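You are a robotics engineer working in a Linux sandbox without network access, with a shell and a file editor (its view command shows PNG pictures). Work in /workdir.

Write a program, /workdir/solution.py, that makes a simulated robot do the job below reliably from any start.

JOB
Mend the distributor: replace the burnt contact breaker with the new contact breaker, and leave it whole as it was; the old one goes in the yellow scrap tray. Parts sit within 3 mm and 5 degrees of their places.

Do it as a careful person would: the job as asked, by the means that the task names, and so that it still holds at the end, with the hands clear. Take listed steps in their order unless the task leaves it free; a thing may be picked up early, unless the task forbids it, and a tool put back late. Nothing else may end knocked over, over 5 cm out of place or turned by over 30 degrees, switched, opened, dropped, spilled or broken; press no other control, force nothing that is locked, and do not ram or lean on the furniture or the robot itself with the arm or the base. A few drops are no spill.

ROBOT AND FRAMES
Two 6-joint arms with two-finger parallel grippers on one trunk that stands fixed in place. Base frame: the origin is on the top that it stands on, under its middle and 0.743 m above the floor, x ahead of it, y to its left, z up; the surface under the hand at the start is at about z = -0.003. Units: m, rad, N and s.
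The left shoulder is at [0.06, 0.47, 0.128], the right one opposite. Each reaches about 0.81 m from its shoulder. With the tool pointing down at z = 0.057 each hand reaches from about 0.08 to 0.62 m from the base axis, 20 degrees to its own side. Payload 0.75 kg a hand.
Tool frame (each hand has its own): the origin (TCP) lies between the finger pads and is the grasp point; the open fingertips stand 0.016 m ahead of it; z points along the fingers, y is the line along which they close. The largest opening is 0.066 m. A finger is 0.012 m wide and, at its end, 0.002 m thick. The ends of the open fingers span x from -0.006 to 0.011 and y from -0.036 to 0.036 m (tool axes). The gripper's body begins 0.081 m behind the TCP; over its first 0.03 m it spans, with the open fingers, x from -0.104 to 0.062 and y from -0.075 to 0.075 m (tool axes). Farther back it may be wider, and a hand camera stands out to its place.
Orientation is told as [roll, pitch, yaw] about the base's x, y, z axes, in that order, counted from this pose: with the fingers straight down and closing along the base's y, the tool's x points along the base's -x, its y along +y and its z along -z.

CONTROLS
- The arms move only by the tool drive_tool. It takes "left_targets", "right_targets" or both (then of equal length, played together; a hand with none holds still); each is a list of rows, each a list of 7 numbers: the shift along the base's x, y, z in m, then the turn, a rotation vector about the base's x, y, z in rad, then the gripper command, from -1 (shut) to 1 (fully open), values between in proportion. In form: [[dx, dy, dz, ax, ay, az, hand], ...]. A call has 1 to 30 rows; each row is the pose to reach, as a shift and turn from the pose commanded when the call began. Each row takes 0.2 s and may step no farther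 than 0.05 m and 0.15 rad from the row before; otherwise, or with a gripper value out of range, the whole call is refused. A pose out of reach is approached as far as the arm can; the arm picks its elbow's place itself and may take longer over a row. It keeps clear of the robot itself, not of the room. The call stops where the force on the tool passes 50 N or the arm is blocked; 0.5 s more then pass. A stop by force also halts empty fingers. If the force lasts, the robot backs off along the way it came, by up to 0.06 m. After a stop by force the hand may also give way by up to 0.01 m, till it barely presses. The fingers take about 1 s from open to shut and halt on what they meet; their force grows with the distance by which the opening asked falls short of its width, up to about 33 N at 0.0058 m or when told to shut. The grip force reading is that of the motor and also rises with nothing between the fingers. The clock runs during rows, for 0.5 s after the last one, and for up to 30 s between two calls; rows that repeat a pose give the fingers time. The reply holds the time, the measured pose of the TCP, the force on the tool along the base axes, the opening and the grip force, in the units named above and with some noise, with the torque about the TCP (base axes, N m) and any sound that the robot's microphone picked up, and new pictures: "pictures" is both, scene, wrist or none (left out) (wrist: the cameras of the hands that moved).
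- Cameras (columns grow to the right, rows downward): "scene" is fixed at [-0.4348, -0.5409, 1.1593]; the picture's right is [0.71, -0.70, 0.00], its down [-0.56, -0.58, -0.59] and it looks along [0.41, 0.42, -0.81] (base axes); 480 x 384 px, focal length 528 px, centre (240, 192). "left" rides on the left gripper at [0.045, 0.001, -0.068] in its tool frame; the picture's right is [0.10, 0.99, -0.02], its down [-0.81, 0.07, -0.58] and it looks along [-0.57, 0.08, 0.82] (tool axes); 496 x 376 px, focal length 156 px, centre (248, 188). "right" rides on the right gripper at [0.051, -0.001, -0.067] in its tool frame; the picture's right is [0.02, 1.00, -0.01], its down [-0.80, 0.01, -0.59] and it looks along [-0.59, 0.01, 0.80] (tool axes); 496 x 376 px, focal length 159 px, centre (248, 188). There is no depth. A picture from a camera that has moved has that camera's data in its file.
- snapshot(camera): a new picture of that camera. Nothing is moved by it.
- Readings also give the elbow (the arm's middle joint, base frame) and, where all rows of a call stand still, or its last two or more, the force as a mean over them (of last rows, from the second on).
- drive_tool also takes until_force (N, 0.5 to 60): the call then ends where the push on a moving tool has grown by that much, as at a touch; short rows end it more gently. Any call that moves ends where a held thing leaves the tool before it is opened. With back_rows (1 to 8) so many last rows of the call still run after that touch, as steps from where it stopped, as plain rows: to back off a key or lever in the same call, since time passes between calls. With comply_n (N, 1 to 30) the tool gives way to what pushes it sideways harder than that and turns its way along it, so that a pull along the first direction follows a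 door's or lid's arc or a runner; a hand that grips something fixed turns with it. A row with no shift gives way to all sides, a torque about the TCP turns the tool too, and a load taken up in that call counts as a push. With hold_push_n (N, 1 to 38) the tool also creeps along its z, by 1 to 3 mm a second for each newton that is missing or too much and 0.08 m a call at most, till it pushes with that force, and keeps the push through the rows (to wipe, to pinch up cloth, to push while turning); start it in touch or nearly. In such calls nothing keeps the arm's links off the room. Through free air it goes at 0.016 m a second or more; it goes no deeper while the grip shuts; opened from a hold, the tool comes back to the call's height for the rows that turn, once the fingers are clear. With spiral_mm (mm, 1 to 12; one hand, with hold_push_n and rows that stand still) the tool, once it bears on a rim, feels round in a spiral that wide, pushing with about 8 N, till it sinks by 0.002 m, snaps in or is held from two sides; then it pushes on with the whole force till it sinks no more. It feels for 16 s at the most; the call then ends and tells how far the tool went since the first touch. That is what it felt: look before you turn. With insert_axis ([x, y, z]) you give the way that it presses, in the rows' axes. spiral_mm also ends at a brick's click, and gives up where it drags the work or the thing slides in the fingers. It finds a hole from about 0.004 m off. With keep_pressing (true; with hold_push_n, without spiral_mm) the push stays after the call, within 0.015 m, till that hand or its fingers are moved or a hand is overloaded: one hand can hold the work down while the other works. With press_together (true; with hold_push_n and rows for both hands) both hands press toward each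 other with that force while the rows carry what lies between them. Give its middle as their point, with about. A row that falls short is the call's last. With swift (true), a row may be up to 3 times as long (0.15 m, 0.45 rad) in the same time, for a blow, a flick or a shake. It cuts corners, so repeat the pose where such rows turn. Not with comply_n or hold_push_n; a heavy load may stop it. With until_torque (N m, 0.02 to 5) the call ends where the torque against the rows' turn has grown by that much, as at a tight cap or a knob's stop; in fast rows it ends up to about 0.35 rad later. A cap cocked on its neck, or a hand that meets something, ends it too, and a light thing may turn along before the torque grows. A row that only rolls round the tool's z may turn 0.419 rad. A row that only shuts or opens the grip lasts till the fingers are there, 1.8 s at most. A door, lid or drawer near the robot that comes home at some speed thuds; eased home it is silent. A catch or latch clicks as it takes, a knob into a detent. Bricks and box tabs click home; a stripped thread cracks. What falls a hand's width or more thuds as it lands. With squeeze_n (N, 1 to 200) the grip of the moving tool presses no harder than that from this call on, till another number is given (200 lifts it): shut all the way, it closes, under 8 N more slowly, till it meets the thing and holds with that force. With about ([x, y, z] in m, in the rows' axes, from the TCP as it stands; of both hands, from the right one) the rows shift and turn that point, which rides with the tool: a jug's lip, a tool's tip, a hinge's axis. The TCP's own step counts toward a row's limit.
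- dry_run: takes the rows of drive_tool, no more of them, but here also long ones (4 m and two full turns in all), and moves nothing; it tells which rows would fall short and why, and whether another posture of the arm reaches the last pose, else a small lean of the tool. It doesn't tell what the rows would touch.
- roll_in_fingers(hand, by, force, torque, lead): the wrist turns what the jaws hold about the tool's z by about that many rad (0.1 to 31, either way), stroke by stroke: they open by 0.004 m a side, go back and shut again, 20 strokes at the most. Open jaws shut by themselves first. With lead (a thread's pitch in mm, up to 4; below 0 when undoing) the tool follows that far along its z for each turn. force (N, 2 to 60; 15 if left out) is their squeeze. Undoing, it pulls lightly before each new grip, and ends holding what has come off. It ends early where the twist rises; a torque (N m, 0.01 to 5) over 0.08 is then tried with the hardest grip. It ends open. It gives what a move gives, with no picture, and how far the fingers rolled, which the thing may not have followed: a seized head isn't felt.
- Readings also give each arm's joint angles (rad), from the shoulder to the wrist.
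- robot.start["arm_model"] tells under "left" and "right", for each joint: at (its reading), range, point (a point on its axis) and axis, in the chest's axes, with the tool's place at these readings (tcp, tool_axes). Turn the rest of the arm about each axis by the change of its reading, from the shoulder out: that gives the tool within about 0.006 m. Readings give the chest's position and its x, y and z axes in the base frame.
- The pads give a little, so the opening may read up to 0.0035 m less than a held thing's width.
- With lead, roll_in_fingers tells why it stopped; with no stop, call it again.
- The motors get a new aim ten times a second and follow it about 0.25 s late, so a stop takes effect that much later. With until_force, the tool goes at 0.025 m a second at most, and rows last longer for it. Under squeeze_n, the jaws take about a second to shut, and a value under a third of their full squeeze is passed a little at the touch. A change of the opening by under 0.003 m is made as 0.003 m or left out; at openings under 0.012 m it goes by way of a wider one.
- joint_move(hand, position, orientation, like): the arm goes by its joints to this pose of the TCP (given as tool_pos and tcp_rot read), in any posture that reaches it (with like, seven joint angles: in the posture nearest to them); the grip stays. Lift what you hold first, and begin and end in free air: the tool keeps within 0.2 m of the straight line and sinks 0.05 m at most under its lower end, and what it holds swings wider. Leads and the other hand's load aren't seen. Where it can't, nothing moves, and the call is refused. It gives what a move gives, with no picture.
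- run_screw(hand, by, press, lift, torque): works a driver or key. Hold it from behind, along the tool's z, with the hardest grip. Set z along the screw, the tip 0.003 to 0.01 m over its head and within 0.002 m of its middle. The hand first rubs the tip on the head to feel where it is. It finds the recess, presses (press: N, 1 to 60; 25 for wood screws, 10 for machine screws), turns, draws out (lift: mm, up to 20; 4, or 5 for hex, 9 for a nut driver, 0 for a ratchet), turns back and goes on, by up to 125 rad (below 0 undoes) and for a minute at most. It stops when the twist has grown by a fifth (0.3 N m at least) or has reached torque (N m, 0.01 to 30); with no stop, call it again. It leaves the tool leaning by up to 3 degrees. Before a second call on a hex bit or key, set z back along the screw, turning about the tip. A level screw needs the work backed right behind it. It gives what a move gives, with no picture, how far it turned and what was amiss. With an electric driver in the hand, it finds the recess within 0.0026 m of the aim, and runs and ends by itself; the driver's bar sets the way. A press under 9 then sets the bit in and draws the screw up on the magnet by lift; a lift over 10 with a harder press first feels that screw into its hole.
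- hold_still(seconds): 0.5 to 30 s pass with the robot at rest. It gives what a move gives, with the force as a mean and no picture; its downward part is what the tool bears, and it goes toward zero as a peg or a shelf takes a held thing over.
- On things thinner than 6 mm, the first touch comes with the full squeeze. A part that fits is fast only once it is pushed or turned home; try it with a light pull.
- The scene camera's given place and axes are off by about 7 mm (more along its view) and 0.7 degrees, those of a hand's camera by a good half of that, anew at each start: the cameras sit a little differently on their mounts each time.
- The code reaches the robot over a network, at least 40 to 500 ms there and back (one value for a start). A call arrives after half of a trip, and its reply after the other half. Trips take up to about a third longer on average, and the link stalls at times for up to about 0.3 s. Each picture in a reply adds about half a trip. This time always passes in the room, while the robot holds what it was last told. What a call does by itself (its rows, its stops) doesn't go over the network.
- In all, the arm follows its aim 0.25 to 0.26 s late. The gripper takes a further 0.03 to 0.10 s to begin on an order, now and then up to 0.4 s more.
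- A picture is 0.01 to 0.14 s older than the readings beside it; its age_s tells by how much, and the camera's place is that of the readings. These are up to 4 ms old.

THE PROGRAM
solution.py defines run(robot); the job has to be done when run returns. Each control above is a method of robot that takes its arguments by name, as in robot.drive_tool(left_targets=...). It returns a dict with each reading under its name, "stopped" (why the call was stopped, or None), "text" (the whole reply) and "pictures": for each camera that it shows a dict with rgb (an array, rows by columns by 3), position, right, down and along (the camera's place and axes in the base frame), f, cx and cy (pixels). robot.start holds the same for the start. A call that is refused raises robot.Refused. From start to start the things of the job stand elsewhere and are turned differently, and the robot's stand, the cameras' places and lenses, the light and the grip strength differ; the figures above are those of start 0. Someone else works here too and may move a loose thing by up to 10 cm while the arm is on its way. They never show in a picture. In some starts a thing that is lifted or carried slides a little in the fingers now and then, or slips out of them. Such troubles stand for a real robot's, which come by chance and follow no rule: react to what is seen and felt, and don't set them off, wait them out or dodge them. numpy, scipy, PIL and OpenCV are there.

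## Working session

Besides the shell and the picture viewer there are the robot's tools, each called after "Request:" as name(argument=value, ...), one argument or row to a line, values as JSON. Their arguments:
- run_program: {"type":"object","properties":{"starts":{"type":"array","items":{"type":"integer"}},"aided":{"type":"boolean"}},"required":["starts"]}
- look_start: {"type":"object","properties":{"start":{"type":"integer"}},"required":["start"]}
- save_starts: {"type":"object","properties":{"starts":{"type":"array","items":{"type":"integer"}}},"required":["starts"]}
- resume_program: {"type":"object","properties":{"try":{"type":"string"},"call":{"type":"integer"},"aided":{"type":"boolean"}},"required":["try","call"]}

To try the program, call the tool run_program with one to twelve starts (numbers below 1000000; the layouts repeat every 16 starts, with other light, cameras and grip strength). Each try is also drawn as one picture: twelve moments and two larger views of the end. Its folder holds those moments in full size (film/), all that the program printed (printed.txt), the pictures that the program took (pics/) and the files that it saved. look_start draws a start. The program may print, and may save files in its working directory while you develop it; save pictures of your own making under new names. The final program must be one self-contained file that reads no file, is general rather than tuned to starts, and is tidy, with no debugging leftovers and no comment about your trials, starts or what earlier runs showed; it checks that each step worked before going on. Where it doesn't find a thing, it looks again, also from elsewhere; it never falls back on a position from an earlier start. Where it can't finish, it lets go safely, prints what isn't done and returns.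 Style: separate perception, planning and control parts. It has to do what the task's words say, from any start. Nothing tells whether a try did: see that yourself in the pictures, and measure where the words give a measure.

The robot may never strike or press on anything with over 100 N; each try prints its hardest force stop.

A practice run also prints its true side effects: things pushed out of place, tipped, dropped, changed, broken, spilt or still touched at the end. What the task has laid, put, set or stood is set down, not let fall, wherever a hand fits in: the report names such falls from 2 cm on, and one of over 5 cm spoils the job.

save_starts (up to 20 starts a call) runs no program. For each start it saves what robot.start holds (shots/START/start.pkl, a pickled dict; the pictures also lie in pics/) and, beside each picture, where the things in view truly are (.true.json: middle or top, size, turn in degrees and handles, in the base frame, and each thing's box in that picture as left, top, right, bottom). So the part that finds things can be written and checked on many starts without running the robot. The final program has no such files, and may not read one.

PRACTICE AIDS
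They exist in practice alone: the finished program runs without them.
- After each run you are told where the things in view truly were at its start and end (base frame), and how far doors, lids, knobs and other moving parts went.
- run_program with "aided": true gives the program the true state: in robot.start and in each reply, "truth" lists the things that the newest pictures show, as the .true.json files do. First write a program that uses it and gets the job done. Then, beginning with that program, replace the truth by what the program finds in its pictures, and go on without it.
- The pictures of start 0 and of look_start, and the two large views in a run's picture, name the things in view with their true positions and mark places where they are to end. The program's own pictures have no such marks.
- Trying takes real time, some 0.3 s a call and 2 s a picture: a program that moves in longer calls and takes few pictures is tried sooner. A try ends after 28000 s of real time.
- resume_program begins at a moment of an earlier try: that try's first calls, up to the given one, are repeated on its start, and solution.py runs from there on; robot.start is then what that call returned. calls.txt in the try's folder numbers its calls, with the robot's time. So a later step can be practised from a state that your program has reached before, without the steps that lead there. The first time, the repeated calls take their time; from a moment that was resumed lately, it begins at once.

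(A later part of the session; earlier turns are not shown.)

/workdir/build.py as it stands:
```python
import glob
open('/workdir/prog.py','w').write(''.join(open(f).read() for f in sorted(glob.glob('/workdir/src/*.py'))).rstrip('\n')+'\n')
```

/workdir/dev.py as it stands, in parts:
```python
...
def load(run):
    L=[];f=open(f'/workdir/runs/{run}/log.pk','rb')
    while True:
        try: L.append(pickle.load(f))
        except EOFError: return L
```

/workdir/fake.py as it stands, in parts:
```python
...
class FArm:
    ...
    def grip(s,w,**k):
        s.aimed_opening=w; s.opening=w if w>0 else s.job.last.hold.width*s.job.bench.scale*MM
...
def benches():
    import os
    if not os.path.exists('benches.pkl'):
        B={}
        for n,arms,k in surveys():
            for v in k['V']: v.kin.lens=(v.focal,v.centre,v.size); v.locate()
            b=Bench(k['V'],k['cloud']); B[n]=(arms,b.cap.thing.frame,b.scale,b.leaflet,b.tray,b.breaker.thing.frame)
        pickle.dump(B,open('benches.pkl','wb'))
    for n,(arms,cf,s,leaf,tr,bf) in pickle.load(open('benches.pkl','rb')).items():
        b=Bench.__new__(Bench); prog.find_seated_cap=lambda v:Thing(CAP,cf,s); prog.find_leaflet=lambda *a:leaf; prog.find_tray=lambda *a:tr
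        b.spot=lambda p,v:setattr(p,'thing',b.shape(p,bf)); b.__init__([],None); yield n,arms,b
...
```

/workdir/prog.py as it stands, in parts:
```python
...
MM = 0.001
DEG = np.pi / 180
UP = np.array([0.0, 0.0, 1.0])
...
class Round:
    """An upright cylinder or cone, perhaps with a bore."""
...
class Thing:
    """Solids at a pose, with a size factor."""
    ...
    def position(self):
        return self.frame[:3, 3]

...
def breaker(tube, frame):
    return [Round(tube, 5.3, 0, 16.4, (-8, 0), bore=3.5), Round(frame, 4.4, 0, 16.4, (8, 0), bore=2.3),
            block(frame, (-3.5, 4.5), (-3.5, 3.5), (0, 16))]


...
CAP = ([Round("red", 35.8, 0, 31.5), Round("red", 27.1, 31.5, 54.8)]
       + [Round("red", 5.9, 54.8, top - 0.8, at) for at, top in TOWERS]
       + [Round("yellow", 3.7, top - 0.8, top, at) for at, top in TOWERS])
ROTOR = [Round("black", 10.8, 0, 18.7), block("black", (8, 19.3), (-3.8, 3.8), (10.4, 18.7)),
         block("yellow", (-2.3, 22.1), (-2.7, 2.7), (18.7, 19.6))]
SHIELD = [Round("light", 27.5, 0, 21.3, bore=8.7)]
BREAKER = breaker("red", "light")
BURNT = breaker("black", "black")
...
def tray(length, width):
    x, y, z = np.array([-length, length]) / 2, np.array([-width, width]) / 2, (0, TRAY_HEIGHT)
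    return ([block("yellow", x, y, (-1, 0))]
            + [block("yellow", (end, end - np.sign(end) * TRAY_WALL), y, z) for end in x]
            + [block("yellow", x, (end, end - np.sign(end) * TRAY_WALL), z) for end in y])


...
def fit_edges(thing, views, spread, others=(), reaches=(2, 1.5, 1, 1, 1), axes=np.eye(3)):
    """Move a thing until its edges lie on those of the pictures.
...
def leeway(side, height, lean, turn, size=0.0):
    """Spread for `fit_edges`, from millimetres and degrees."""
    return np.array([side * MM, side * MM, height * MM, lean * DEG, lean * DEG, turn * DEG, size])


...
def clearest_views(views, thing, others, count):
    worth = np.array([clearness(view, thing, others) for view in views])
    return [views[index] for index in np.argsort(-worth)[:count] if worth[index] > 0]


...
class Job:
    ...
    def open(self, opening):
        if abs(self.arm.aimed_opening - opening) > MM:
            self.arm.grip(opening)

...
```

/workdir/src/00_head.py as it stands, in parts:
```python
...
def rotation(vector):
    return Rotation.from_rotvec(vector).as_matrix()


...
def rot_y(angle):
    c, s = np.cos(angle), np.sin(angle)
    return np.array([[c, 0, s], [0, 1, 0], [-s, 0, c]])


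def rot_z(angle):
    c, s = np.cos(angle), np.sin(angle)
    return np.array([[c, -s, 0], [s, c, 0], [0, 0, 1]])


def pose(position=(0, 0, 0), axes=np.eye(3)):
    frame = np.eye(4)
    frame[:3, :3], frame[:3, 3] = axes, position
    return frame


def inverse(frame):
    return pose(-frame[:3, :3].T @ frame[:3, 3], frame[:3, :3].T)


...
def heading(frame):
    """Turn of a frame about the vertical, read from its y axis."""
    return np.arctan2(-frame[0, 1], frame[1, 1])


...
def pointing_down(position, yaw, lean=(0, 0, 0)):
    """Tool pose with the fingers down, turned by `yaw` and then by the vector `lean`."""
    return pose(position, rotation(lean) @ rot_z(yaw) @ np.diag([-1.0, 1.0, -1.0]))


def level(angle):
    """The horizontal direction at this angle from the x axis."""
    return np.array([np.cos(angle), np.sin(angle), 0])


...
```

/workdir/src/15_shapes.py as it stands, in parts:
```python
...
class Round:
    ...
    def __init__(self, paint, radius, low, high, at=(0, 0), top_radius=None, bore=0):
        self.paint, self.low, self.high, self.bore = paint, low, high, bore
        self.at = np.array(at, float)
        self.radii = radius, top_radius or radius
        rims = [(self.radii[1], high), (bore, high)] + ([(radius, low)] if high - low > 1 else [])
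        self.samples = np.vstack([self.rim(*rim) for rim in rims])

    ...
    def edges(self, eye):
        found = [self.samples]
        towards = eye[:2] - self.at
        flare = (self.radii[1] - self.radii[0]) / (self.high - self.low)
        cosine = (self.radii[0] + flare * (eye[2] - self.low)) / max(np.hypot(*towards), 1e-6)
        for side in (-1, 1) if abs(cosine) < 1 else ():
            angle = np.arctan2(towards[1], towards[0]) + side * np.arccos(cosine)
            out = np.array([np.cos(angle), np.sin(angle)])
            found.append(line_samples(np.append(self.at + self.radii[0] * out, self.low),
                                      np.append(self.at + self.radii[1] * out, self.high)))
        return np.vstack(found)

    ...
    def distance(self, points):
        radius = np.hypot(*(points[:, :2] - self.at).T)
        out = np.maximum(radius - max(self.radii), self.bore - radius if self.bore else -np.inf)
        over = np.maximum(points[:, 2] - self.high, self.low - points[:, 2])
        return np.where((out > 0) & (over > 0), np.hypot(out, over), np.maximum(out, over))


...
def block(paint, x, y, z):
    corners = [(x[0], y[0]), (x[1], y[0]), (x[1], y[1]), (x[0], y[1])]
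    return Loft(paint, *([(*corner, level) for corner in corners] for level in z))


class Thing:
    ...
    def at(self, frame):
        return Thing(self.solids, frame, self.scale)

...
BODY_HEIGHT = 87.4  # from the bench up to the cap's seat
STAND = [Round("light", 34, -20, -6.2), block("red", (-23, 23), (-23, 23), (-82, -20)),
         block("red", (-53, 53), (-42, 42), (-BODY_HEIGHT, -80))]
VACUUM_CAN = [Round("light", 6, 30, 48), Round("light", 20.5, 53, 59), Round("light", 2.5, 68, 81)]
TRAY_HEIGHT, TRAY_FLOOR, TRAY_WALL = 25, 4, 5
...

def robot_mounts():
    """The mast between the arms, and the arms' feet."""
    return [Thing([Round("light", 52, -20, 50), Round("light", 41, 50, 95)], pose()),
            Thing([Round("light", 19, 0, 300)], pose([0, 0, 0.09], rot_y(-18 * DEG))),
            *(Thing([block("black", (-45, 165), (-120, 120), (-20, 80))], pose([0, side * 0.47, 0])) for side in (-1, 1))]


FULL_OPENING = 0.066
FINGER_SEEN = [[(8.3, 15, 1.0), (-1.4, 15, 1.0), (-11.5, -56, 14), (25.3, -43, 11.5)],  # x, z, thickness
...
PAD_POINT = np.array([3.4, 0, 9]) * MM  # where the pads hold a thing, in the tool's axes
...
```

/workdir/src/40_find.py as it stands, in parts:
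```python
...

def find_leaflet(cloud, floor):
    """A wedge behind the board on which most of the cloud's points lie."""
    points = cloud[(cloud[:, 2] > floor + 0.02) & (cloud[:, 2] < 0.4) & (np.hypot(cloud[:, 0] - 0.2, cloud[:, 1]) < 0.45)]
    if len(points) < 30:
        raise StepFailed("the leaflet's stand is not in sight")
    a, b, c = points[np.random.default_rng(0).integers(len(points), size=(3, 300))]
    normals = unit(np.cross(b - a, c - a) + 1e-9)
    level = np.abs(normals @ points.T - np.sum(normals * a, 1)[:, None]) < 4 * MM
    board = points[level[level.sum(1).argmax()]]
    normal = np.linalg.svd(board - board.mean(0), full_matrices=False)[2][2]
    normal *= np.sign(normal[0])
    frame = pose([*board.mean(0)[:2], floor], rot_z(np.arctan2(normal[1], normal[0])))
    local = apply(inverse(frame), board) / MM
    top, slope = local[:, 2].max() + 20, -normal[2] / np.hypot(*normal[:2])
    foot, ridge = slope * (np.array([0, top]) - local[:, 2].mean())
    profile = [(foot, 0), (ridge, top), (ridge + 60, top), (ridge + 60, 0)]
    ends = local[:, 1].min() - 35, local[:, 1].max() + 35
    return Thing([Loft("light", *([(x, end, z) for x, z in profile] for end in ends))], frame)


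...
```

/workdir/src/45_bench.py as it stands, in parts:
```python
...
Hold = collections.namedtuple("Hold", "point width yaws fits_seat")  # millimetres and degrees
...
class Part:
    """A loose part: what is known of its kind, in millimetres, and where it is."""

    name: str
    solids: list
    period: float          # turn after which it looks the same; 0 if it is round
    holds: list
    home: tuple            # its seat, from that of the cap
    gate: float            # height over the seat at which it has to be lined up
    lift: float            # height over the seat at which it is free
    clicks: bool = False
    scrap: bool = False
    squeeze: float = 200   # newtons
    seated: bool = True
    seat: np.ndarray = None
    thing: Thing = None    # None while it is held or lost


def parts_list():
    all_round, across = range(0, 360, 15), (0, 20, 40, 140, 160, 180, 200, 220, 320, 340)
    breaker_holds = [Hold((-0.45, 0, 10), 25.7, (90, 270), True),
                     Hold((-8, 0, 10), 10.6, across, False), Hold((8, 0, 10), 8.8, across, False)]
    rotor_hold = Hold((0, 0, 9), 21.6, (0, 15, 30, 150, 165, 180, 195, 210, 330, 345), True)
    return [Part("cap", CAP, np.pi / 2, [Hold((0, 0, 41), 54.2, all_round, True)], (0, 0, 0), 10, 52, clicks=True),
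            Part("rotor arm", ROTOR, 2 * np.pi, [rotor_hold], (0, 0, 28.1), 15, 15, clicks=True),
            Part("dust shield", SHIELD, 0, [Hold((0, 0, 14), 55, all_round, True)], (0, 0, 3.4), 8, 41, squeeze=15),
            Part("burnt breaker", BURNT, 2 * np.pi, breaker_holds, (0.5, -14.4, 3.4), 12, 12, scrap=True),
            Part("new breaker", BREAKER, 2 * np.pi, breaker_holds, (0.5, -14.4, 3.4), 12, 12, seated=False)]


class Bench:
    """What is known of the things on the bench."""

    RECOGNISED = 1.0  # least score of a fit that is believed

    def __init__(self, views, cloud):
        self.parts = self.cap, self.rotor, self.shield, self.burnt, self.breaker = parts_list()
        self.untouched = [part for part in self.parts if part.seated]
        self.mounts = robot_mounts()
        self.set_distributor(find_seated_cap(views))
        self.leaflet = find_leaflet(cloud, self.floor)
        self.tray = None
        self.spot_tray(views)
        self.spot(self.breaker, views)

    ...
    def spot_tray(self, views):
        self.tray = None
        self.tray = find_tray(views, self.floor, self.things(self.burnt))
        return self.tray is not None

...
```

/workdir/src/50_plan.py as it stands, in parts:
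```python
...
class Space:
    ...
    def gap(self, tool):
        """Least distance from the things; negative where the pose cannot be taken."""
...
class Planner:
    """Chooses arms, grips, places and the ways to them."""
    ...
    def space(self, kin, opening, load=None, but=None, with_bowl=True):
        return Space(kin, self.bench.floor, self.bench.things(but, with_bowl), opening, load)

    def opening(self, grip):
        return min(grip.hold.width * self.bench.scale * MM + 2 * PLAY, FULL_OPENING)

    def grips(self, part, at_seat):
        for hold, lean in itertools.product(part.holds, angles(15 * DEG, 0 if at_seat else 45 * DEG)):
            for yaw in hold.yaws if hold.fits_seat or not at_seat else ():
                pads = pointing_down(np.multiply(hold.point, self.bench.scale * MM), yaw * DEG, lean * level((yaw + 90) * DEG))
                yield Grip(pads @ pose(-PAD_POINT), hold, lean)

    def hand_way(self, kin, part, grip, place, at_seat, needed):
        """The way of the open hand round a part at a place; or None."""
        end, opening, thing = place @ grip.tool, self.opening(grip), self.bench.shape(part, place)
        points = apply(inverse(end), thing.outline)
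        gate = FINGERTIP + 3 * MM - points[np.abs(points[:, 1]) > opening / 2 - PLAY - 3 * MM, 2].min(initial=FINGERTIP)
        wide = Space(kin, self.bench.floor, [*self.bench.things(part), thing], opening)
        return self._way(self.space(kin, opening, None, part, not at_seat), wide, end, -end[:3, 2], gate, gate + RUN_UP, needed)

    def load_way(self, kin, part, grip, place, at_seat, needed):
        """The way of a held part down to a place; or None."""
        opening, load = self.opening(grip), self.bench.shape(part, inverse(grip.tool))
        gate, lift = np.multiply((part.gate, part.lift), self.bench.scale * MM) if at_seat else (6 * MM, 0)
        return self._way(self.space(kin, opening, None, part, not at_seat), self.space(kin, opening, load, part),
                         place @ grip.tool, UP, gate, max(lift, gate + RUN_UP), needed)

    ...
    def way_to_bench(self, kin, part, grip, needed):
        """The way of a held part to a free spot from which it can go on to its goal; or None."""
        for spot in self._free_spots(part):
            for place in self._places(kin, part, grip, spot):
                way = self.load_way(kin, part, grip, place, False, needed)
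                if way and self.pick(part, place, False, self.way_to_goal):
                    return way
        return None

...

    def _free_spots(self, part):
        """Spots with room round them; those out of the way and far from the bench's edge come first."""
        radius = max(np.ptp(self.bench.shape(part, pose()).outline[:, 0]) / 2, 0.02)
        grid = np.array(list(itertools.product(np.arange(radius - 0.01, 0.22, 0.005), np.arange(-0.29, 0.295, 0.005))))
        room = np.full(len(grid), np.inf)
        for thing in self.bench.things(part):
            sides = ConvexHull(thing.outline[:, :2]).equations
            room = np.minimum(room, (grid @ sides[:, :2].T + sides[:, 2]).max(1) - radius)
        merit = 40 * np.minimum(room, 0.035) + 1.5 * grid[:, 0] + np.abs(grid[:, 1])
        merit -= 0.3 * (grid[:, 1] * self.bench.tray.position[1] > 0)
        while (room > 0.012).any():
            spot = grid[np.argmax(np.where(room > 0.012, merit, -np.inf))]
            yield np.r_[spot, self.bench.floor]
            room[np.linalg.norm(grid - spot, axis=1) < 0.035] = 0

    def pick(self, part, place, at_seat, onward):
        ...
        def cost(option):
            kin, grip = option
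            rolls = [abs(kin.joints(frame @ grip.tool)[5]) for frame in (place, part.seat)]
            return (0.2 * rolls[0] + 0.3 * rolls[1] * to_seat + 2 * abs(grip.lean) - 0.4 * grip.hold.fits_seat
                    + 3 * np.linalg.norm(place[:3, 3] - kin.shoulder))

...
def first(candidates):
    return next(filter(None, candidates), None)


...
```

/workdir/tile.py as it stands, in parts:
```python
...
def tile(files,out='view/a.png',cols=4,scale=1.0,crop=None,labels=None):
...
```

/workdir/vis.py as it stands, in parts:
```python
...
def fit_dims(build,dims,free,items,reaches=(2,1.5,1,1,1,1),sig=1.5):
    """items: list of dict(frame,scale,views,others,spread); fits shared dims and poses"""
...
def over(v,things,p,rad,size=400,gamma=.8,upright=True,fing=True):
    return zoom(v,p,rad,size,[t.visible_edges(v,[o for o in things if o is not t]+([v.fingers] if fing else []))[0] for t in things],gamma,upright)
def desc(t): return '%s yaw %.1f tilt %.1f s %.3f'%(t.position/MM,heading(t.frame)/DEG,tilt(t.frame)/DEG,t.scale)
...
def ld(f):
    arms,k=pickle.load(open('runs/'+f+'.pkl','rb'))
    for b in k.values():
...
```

```bash
cd /workdir && python - <<'E'
p='src/50_plan.py'; s=open(p).read()
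s=s.replace("for spot in self._free_spots(part):","for spot in self._free_spots(part, np.multiply(part.depot, [1, np.sign(kin.shoulder[1])])):")
s=s.replace('''    def _free_spots(self, part):
        """Spots with room round them; those out of the way and far from the bench's edge come first."""''','''    def _free_spots(self, part, wish):
        """Spots with room round them, those near `wish` first."""''')
s=s.replace('''        merit = 40 * np.minimum(room, 0.035) + 1.5 * grid[:, 0] + np.abs(grid[:, 1])
        merit -= 0.3 * (grid[:, 1] * self.bench.tray.position[1] > 0)
''','''        merit = 15 * np.minimum(room, 0.035) - np.linalg.norm(grid - wish, axis=1)
''')
s=s.replace('''            return (0.2 * rolls[0] + 0.3 * rolls[1] * to_seat + 2 * abs(grip.lean) - 0.4 * grip.hold.fits_seat
                    + 3 * np.linalg.norm(place[:3, 3] - kin.shoulder))''','''            crowded = at_seat and not part.scrap and kin.shoulder[1] * self.bench.tray.position[1] > 0
            return (0.2 * rolls[0] + 0.3 * rolls[1] * to_seat + 2 * abs(grip.lean) - 0.3 * grip.hold.fits_seat
                    + 3 * np.linalg.norm(place[:3, 3] - kin.shoulder) + crowded)''')
open(p,'w').write(s)
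p='src/45_bench.py'; s=open(p).read()
s=s.replace('''    clicks: bool = False''','''    depot: tuple           # where it is best parked: metres ahead and to the side
    clicks: bool = False''')
a=s.index('    return [Part("cap"'); b=s.index('class Bench')
s=s[:a]+'''    cap_hold, shield_hold = Hold((0, 0, 41), 54.2, all_round, True), Hold((0, 0, 14), 55, all_round, True)
    breaker_facts = 2 * np.pi, breaker_holds, (0.5, -14.4, 3.4), 12, 12, (0.10, 0.16)
    return [Part("cap", CAP, np.pi / 2, [cap_hold], (0, 0, 0), 10, 52, (0.21, 0.29), clicks=True),
            Part("rotor arm", ROTOR, 2 * np.pi, [rotor_hold], (0, 0, 28.1), 15, 15, (0.18, 0.17), clicks=True),
            Part("dust shield", SHIELD, 0, [shield_hold], (0, 0, 3.4), 8, 41, (0.06, 0.27), squeeze=15),
            Part("burnt breaker", BURNT, *breaker_facts, scrap=True),
            Part("new breaker", BREAKER, *breaker_facts, seated=False)]


'''+s[b:]
open(p,'w').write(s)
E
python build.py; cat > t17.py <<'E'
from fake import *
for n,arms,b in benches():
    if n not in (36,37,38,39,40,41): continue
    for p in b.parts[:4]: p.thing=None
    P=Planner(b,[a.kin for a in arms]); part=b.breaker; R=[]
    for a in arms:
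        for g in P.grips(part,False):
            T=part.thing.frame@g.tool; sp=P.space(a.kin,P.opening(g),None,part)
            gp=sp.gap(T)
            if gp>-.5: R.append((gp,a,g))
    print(n)
    for gp,a,g in sorted(R,key=lambda r:-r[0])[:6]:
        print('  %.1f %s w%.0f yaw %.0f lean %.0f'%(gp/MM,a.hand,g.hold.width,heading(part.thing.frame@g.tool)/DEG,g.lean/DEG),bool(P.hand_way(a.kin,part,g,part.thing.frame,False,.003)),bool(P.load_way(a.kin,part,g,part.thing.frame,False,.003)))
E
python t17.py; python - <<'E'
from fake import *
for n,arms,b in benches():
    if n==38:
        k=ld('013_start38/s0'); V=k['V']
        th=[*b.mounts[:2],*b.stand,b.breaker.thing]
        tile([over(V[i],th,[.06,.05,.04],.12,600) for i in (19,20,24,25,26,27)],'view/a.png',3)
E
```

```text
36
  7.0 left w11 yaw -85 lean -30 True True
  5.6 left w26 yaw -35 lean -45 True True
  4.7 left w26 yaw 145 lean 45 True True
  2.3 left w26 yaw 145 lean 30 False False
  2.0 left w26 yaw -35 lean -30 False False
  1.3 left w9 yaw 75 lean 30 False False
37
  6.2 left w11 yaw 170 lean -15 True True
  6.2 right w11 yaw 170 lean -15 True True
  6.1 right w9 yaw 70 lean -30 True True
  5.7 left w11 yaw 170 lean 0 True True
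  5.7 right w11 yaw 170 lean 0 True True
  5.5 left w9 yaw 170 lean 0 True True
38
  0.0 left w9 yaw 142 lean 45 False False
  -3.4 left w9 yaw -138 lean 0 False False
  -3.4 right w9 yaw -138 lean 0 False False
  -3.7 left w11 yaw 142 lean 45 False False
  -3.7 left w11 yaw -38 lean -45 False False
  -4.6 left w9 yaw -38 lean -45 False False
39
  9.4 left w11 yaw -116 lean -15 True True
  9.2 left w9 yaw 84 lean 30 True True
  9.2 left w9 yaw -96 lean -30 True True
  9.1 left w11 yaw -96 lean -15 True True
  9.1 left w11 yaw 84 lean 15 True True
  9.0 left w9 yaw -116 lean -15 True True
40
  34.9 left w11 yaw 82 lean -15 True True
  34.9 right w11 yaw 82 lean -15 True True
  34.7 left w11 yaw -98 lean 15 True True
  34.7 right w11 yaw -98 lean 15 True True
  27.9 left w11 yaw -118 lean 15 True True
  27.9 right w11 yaw -118 lean 15 True True
41
  18.3 left w11 yaw -167 lean 0 True True
  17.1 left w9 yaw 73 lean 15 True True
  13.6 left w11 yaw -107 lean 0 True True
  13.6 left w9 yaw -127 lean -15 True True
  13.4 left w9 yaw 173 lean -15 True True
  13.2 left w11 yaw 73 lean 0 True True
```

View /workdir/view/a.png

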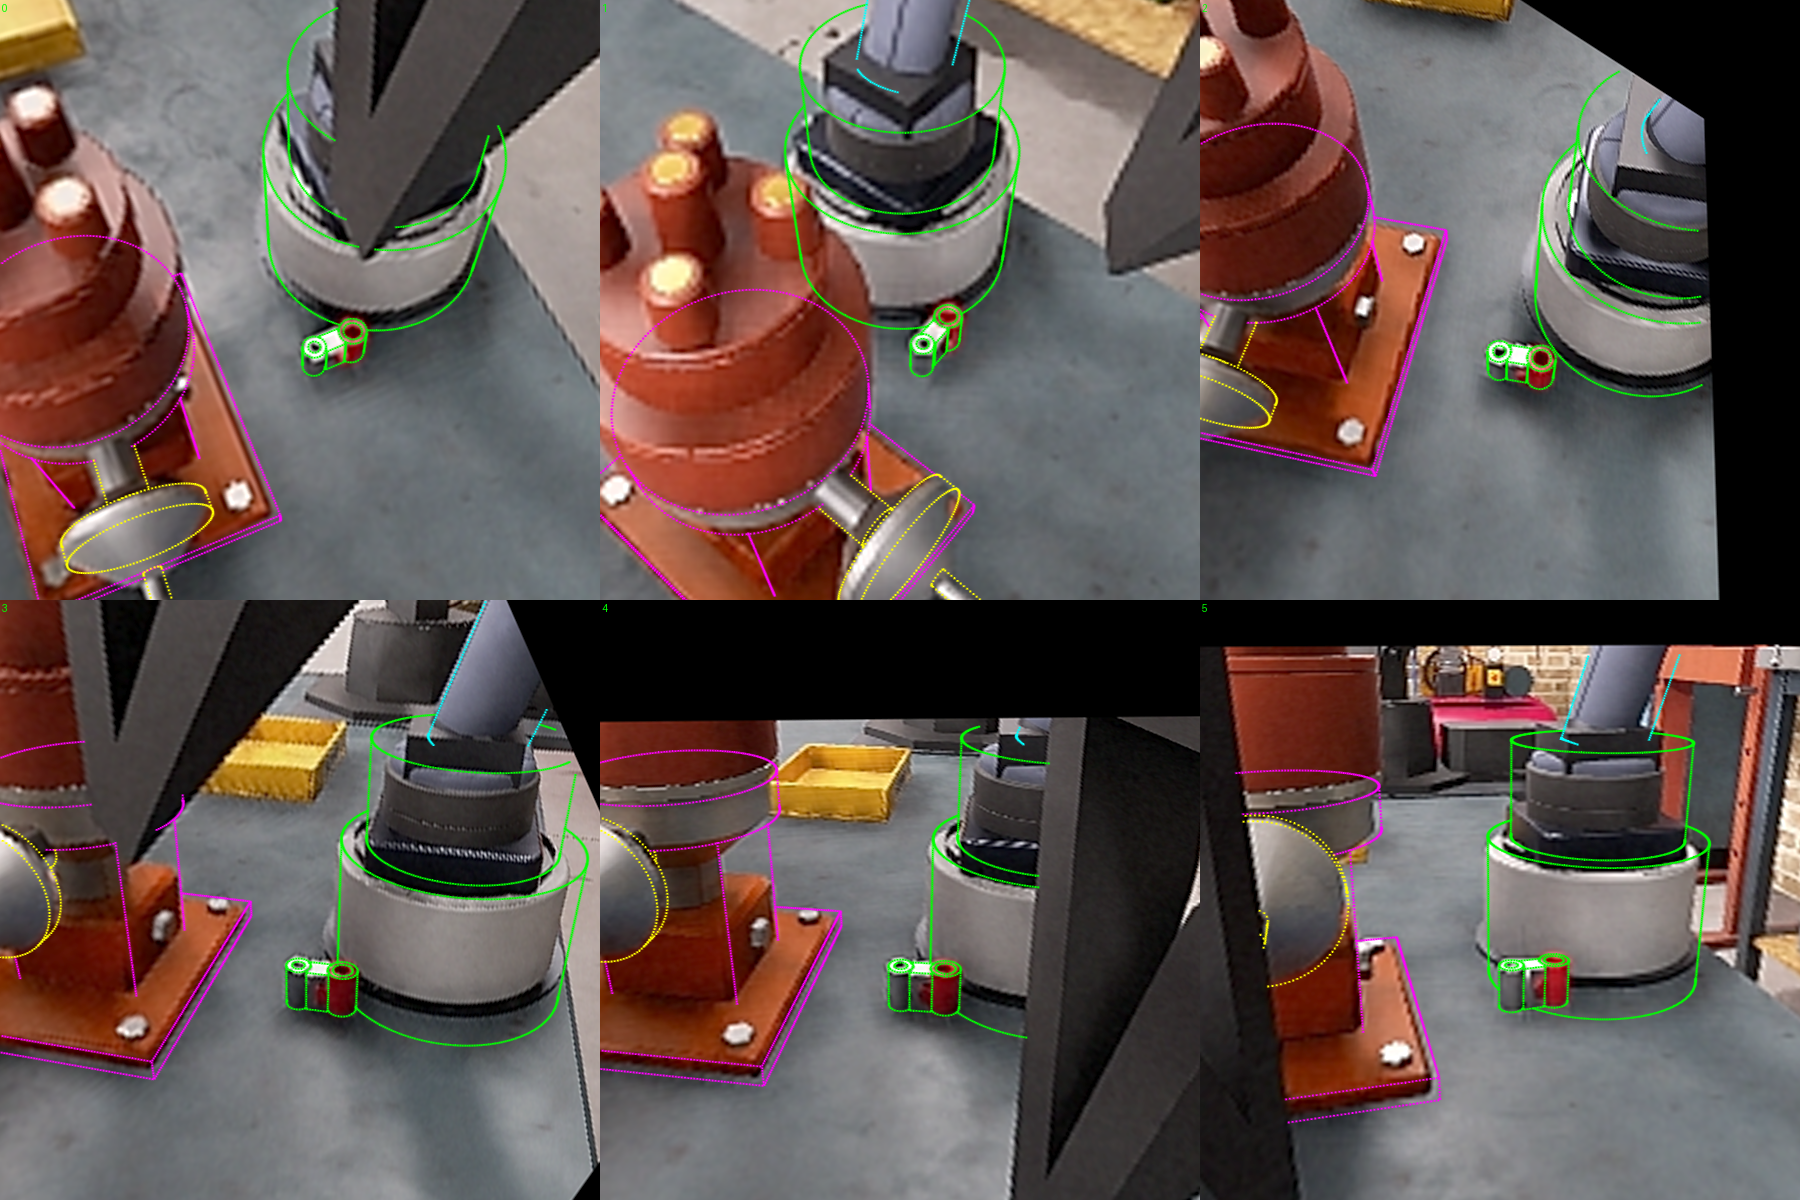

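```bash
cd /workdir && cat > t18.py <<'E'
from fake import *
its=[];zs=[]
for n,arms,b in benches():
    if n>41: break
    k=ld('01%d_start%d/s0'%(3 if n<40 else 4,n)); V=k['V']
    m=Thing([Round('light',50,5,48)],pose([0,0,b.floor])); o=[*b.stand,b.cap.thing,b.leaflet,b.mounts[1],Thing([Round('light',38,50,95)],pose())]
    vs=clearest_views(V,m,o,10)
    its.append(dict(frame=m.frame,scale=1.,views=vs,others=o,spread=leeway(5,5,0,0),n=n,floor=b.floor,g=b.cap.thing.position[:2]-k['truth']['distributor cap']['centre'][:2]))
d=fit_dims(lambda r,l,h:[Round('light',r,l,h)],dict(r=50,l=5,h=48),['r','h'],its,reaches=(4,3,3,2,2,1.5,1,1),sig=3)
for it in its:
    print(it['n'],it['frame'][:3,3]/MM,it['floor']/MM,it['g']/MM)
    m=Thing([Round('light',d['r'],d['l'],d['h'])],it['frame'])
    zs+=[over(v,[m],[0,0,.04],.09,360) for v in sorted(it['views'],key=lambda v:v.eye[2])[:2]]
tile(zs,'view/a.png',5)
E
python t18.py; python - <<'E'
import json,glob
for s in (12,28):
    T={}
    for f in glob.glob(f'/workdir/shots/{s}/pics/*.true.json'):
        d=json.load(open(f)); 
        for t in (d if isinstance(d,list) else d.get('things',d)): T[t['name']]=t
    for t in T.values():
        if t.get('centre',[1])[0]<.42: print(t)
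E
```

```text
found 0.44 {'r': 49.92, 'l': 5.0, 'h': 49.23}
32 [-5.38  0.03 -5.83] -4.461543037317883 [-5.30  0.76]
33 [ 5.69 -0.80 -3.43] -5.141947930110052 [ 5.98 -0.31]
34 [ 0.31  0.96 -5.92] -6.138313545597046 [0.43 0.81]
35 [ 0.72  2.93 -5.08] -1.5637519026780593 [1.65 2.23]
36 [-2.25  0.11 -4.28] 1.6709975432378787 [-3.31  1.64]
37 [ 3.14  0.82 -1.70] -0.25424906591199614 [5.00 1.67]
38 [ 3.58  1.18 -4.17] -1.0520250577625705 [2.26 3.34]
39 [ 0.22  2.24 -3.68] -3.3440869094167325 [0.64 0.36]
40 [-1.54 -0.21 -4.85] -8.221218877035003 [-1.20 -0.30]
41 [ 1.96  0.29 -2.81] -2.664623855996917 [1.18 0.68]
{'name': 'contact breaker', 'centre': [0.142, 0.019, 0.0], 'size': [0.027, 0.012, 0.017], 'yaw': -73.0, 'tilt': 0, 'foot_top_z': [-0.009, 0.008], 'box': [118, 19, 139, 34]}
{'name': 'distributor cap', 'centre': [0.083, 0.066, 0.122], 'size': [0.078, 0.078, 0.081], 'yaw': -87.0, 'tilt': 0, 'foot_top_z': [0.082, 0.163]}
{'name': 'distributor leaflet', 'centre': [0.273, 0.213, 0.116], 'size': [0.396, 0.181, 0.25], 'yaw': -85.0, 'tilt': 0, 'foot_top_z': [-0.009, 0.241], 'box': [51, 63, 437, 206]}
{'name': 'scrap tray', 'centre': [0.077, -0.185, 0.004], 'size': [0.124, 0.087, 0.026], 'yaw': -117.0, 'tilt': 0, 'foot_top_z': [-0.009, 0.016], 'box': [0, 0, 29, 21]}
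{'name': 'contact breaker', 'centre': [0.142, 0.019, 0.0], 'size': [0.027, 0.012, 0.017], 'yaw': -73.0, 'tilt': 0, 'foot_top_z': [-0.009, 0.008], 'box': [84, 2, 108, 19]}
{'name': 'distributor cap', 'centre': [0.083, 0.066, 0.122], 'size': [0.078, 0.078, 0.081], 'yaw': -87.0, 'tilt': 0, 'foot_top_z': [0.082, 0.163]}
{'name': 'distributor leaflet', 'centre': [0.273, 0.213, 0.116], 'size': [0.396, 0.181, 0.25], 'yaw': -85.0, 'tilt': 0, 'foot_top_z': [-0.009, 0.241], 'box': [49, 23, 457, 202]}
{'name': 'scrap tray', 'centre': [0.077, -0.185, 0.004], 'size': [0.124, 0.087, 0.026], 'yaw': -117.0, 'tilt': 0, 'foot_top_z': [-0.009, 0.016]}
```

View /workdir/view/a.png

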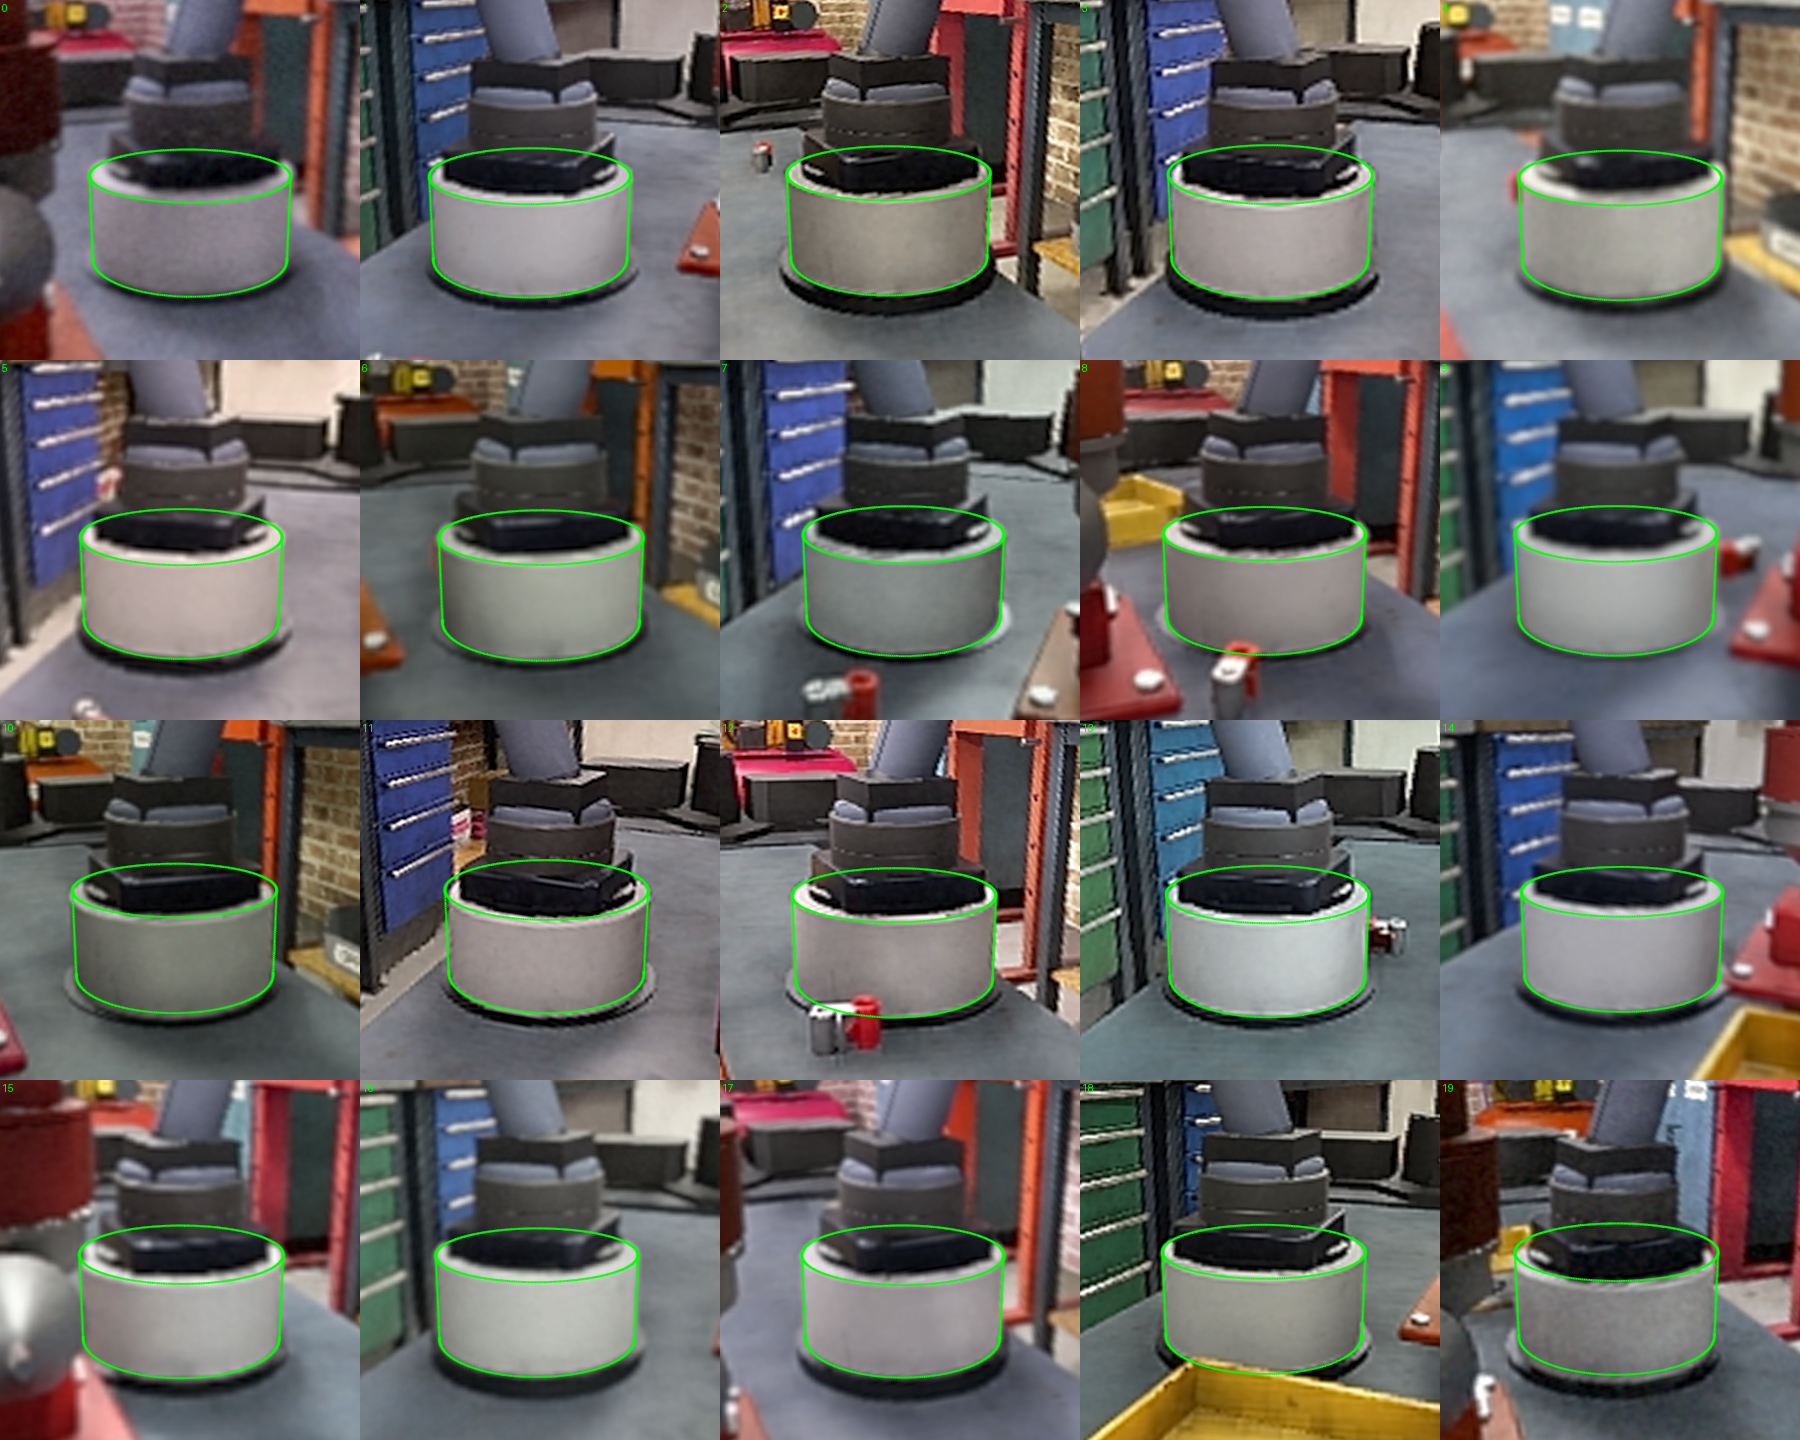

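```bash
cd /workdir && python - <<'E'
p='src/15_shapes.py'; s=open(p).read()
a=s.index('def robot_mounts'); b=s.index('FULL_OPENING =')
s=s[:a]+'''MAST_FOOT = [Round("light", 50, 0, 45)]


def robot_mounts(base):
    """The mast between the arms, and the arms' feet."""
    return [Thing([Round("black", 55, -12, 0), *MAST_FOOT, Round("black", 44, 45, 57), Round("black", 34, 57, 94)], base),
            Thing([Round("light", 19, low, low + 25) for low in range(0, 300, 25)], base @ pose(0.09 * UP, rot_y(-18 * DEG))),
            *(Thing([block("black", (-45, 165), (-120, 120), (-20, 80))], base @ pose([0, y, 0])) for y in (-0.47, 0.47))]


'''+s[b:]
s=s.replace('''STAND = [Round("light", 34, -20, -6.2), block("red", (-23, 23), (-23, 23), (-82, -20)),''','''STAND = [Round("light", 34, -20, -6.2), block("red", (-23, 23), (-23, 23), (-82, -20)),''')
s=s.replace('''VACUUM_CAN = [Round("light", 6, 30, 48), Round("light", 20.5, 53, 59), Round("light", 2.5, 68, 81)]''','''VACUUM_CAN = [Round("light", 6, 30, 48), Round("light", 6, 47, 53, top_radius=20.5), Round("light", 20.5, 53, 58),
              Round("light", 20.5, 58, 69, top_radius=4), Round("light", 2.5, 69, 81)]''')
s=s.replace('''        out = np.maximum(radius - max(self.radii), self.bore - radius if self.bore else -np.inf)
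''','''        out = (radius - np.interp(points[:, 2], (self.low, self.high), self.radii)) / np.hypot(1, self.flare)
        out = np.maximum(out, self.bore - radius) if self.bore else out
''')
s=s.replace('''        flare = (self.radii[1] - self.radii[0]) / (self.high - self.low)
        cosine = (self.radii[0] + flare *''','''        cosine = (self.radii[0] + self.flare *''')
s=s.replace('''        self.radii = radius, top_radius or radius
''','''        self.radii = radius, top_radius or radius
        self.flare = (self.radii[1] - radius) / (high - low)
''')
open(p,'w').write(s)
p='src/40_find.py'; s=open(p).read()
s=s.replace('''def find_leaflet(''','''def find_mast(views, others):
    """Where the robot's own mast stands as the calibrated arms see it."""
    foot = Thing(MAST_FOOT, pose())
    near = clearest_views(views, foot, others, 10)
    return fit_edges(foot, near, leeway(5, 2, 0, 0), others, (4, 3, 3, 2, 2, 1.5, 1))[0].frame


def find_leaflet(''')
open(p,'w').write(s)
p='src/45_bench.py'; s=open(p).read()
s=s.replace('''        self.mounts = robot_mounts()
''','').replace('''        self.tray = None
        self.spot_tray(views)''','''        self.mounts = robot_mounts(find_mast(views, [self.cap.thing, *self.stand]))
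        self.tray = None
        self.spot_tray(views)''')
open(p,'w').write(s)
p='fake.py'; s=open(p).read()
s=s.replace("b.breaker.thing.frame)","b.breaker.thing.frame,b.mounts[0].frame); print(n,b.mounts[0].position/MM,desc(b.cap.thing))").replace("tr,bf) in","tr,bf,mf) in").replace("prog.find_tray=lambda *a:tr","prog.find_tray=lambda *a:tr; prog.find_mast=lambda *a:mf")
s=s.replace("        pickle.dump(B,","""        a,cf,s_,leaf,tr,bf,mf=B[32]; dl=pose([.273,.213,-.009],rot_z(0))@inverse(pose([.314-.005,.116,-.004]))
        B[44]=(a,pose([.083,.066,.082],rot_z(-87*DEG)),1.04,leaf.at(dl@leaf.frame),Thing(tray(126,89),pose([.077,-.185,-.009],rot_z(-117*DEG))),pose([.142,.019,-.009],rot_z(-73*DEG)),pose())
        pickle.dump(B,""")
open(p,'w').write(s)
E
python build.py; rm benches.pkl; cat > t17.py <<'E'
from fake import *
for n,arms,b in benches():
    if n not in (36,37,38,44): continue
    for p in b.parts[:4]: p.thing=None
    P=Planner(b,[a.kin for a in arms]); part=b.breaker; print(n)
    for side in (0,12):
      R=[]
      for a in arms[:1] if n in(36,38) else arms[1:]:
        for h in part.holds:
          sp=P.space(a.kin,h.width*b.scale*MM+.008,None,part)
          for yaw in ([80,90,100,260,270,280] if h.fits_seat else [c+d for c in (0,180) for d in range(-50,51,10)]):
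            for lean in range(-70,71,10):
              for sd in {-side,side}:
                pads=pointing_down(np.multiply(h.point,b.scale*MM),yaw*DEG,lean*DEG*level((yaw+90)*DEG))@pose(axes=rotation([sd*DEG,0,0]))
                T=part.thing.frame@pads@pose(-PAD_POINT); R.append((sp.gap(T),a.hand,h.width,yaw,lean,sd))
      for r in sorted(R)[::-1][:6]: print('  %.1f'%(r[0]/MM),r[1:])
      print()
E
python t17.py
```

```text
32 [-5.38  0.12 -1.04] [108.70  64.76  83.26] yaw -89.4 tilt 0.0 s 1.004
33 [ 1.67 -1.02  1.19] [153.98  25.69  90.47] yaw -90.6 tilt 0.0 s 1.094
34 [ 0.30  0.99 -1.26] [137.47  80.81  89.40] yaw -85.7 tilt 0.0 s 1.094
35 [ 0.73  2.93 -0.57] [121.65 -25.77  91.94] yaw -89.7 tilt 0.0 s 1.070
36 [-2.29  0.42 -0.20] [110.70  23.60 102.84] yaw -91.5 tilt 0.0 s 1.158
37 [4.78 1.46 1.16] [140.00  12.67 100.01] yaw -86.3 tilt 0.0 s 1.147
38 [3.59 1.22 0.32] [144.26  59.34  97.18] yaw -89.8 tilt 0.0 s 1.124
39 [0.34 1.98 1.09] [96.64 56.36 90.01] yaw -91.3 tilt 0.0 s 1.068
40 [-1.56 -0.22 -0.14] [128.80  78.70  86.53] yaw -89.7 tilt 0.0 s 1.084
41 [1.90 0.55 1.38] [113.18  74.68  86.33] yaw -94.2 tilt 0.0 s 1.018
42 [-5.38  0.85  0.10] [109.94  26.32  86.42] yaw -90.7 tilt 0.0 s 1.026
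43 [0.83 0.01 2.36] [128.53  75.46  83.57] yaw -88.5 tilt 0.0 s 1.051
45 [-3.18  0.31  0.73] [139.17  70.94  83.86] yaw -94.9 tilt 0.0 s 1.030
46 [ 2.26  1.94 -0.19] [126.64  39.66  85.59] yaw -92.4 tilt 0.0 s 1.027
47 [ 3.92 -1.50  1.32] [102.13  64.29  91.09] yaw -83.6 tilt 0.0 s 1.023
36
  8.2 ('left', 25.7, 280, -50, 0)
  7.8 ('left', 10.6, 230, -30, 0)
  7.8 ('left', 10.6, 50, 30, 0)
  6.4 ('left', 25.7, 270, -50, 0)
  6.3 ('left', 10.6, 50, 20, 0)
  6.3 ('left', 25.7, 100, 40, 0)

  9.7 ('left', 10.6, 40, 30, 12)
  9.7 ('left', 10.6, 220, -30, -12)
  9.0 ('left', 10.6, 230, -40, -12)
  9.0 ('left', 10.6, 50, 40, 12)
  8.4 ('left', 10.6, 50, 30, 12)
  8.4 ('left', 10.6, 230, -20, -12)

37
  8.9 ('right', 8.8, 50, -30, 0)
  8.8 ('right', 8.8, 230, 30, 0)
  8.4 ('right', 8.8, 230, 20, 0)
  7.9 ('right', 8.8, 150, 0, 0)
  6.3 ('right', 10.6, 140, -10, 0)
  6.1 ('right', 8.8, 40, -30, 0)

  13.0 ('right', 8.8, 150, 0, 12)
  10.8 ('right', 8.8, 130, -10, 12)
  10.4 ('right', 8.8, 140, 0, 12)
  8.5 ('right', 8.8, 160, 0, 12)
  8.3 ('right', 8.8, 140, -10, 12)
  8.0 ('right', 8.8, 30, -30, -12)

38
  7.6 ('left', 8.8, -50, -40, 0)
  7.6 ('left', 8.8, 130, 40, 0)
  5.6 ('left', 8.8, -40, -50, 0)
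  3.3 ('left', 25.7, 100, 30, 0)
  3.0 ('left', 25.7, 280, -30, 0)
  2.0 ('left', 8.8, 140, 40, 0)

  12.2 ('left', 8.8, 140, 40, -12)
  12.2 ('left', 8.8, -40, -40, 12)
  10.5 ('left', 8.8, 130, 30, -12)
  9.2 ('left', 8.8, 140, 30, -12)
  9.2 ('left', 8.8, -40, -30, 12)
  8.4 ('left', 8.8, -30, -50, 12)

44
  5.2 ('right', 8.8, 230, -20, 0)
  5.1 ('right', 8.8, 220, -20, 0)
  3.7 ('right', 8.8, 30, 10, 0)
  3.5 ('right', 8.8, 30, 20, 0)
  3.3 ('right', 8.8, 170, -40, 0)
  3.3 ('right', 8.8, 160, -30, 0)

  6.3 ('right', 8.8, 50, 10, -12)
  6.0 ('right', 8.8, 230, -10, 12)
  5.7 ('right', 8.8, 50, 20, -12)
  5.7 ('right', 8.8, 230, -20, 12)
  5.4 ('right', 8.8, 230, 0, 12)
  4.7 ('right', 8.8, 40, 10, -12)
```

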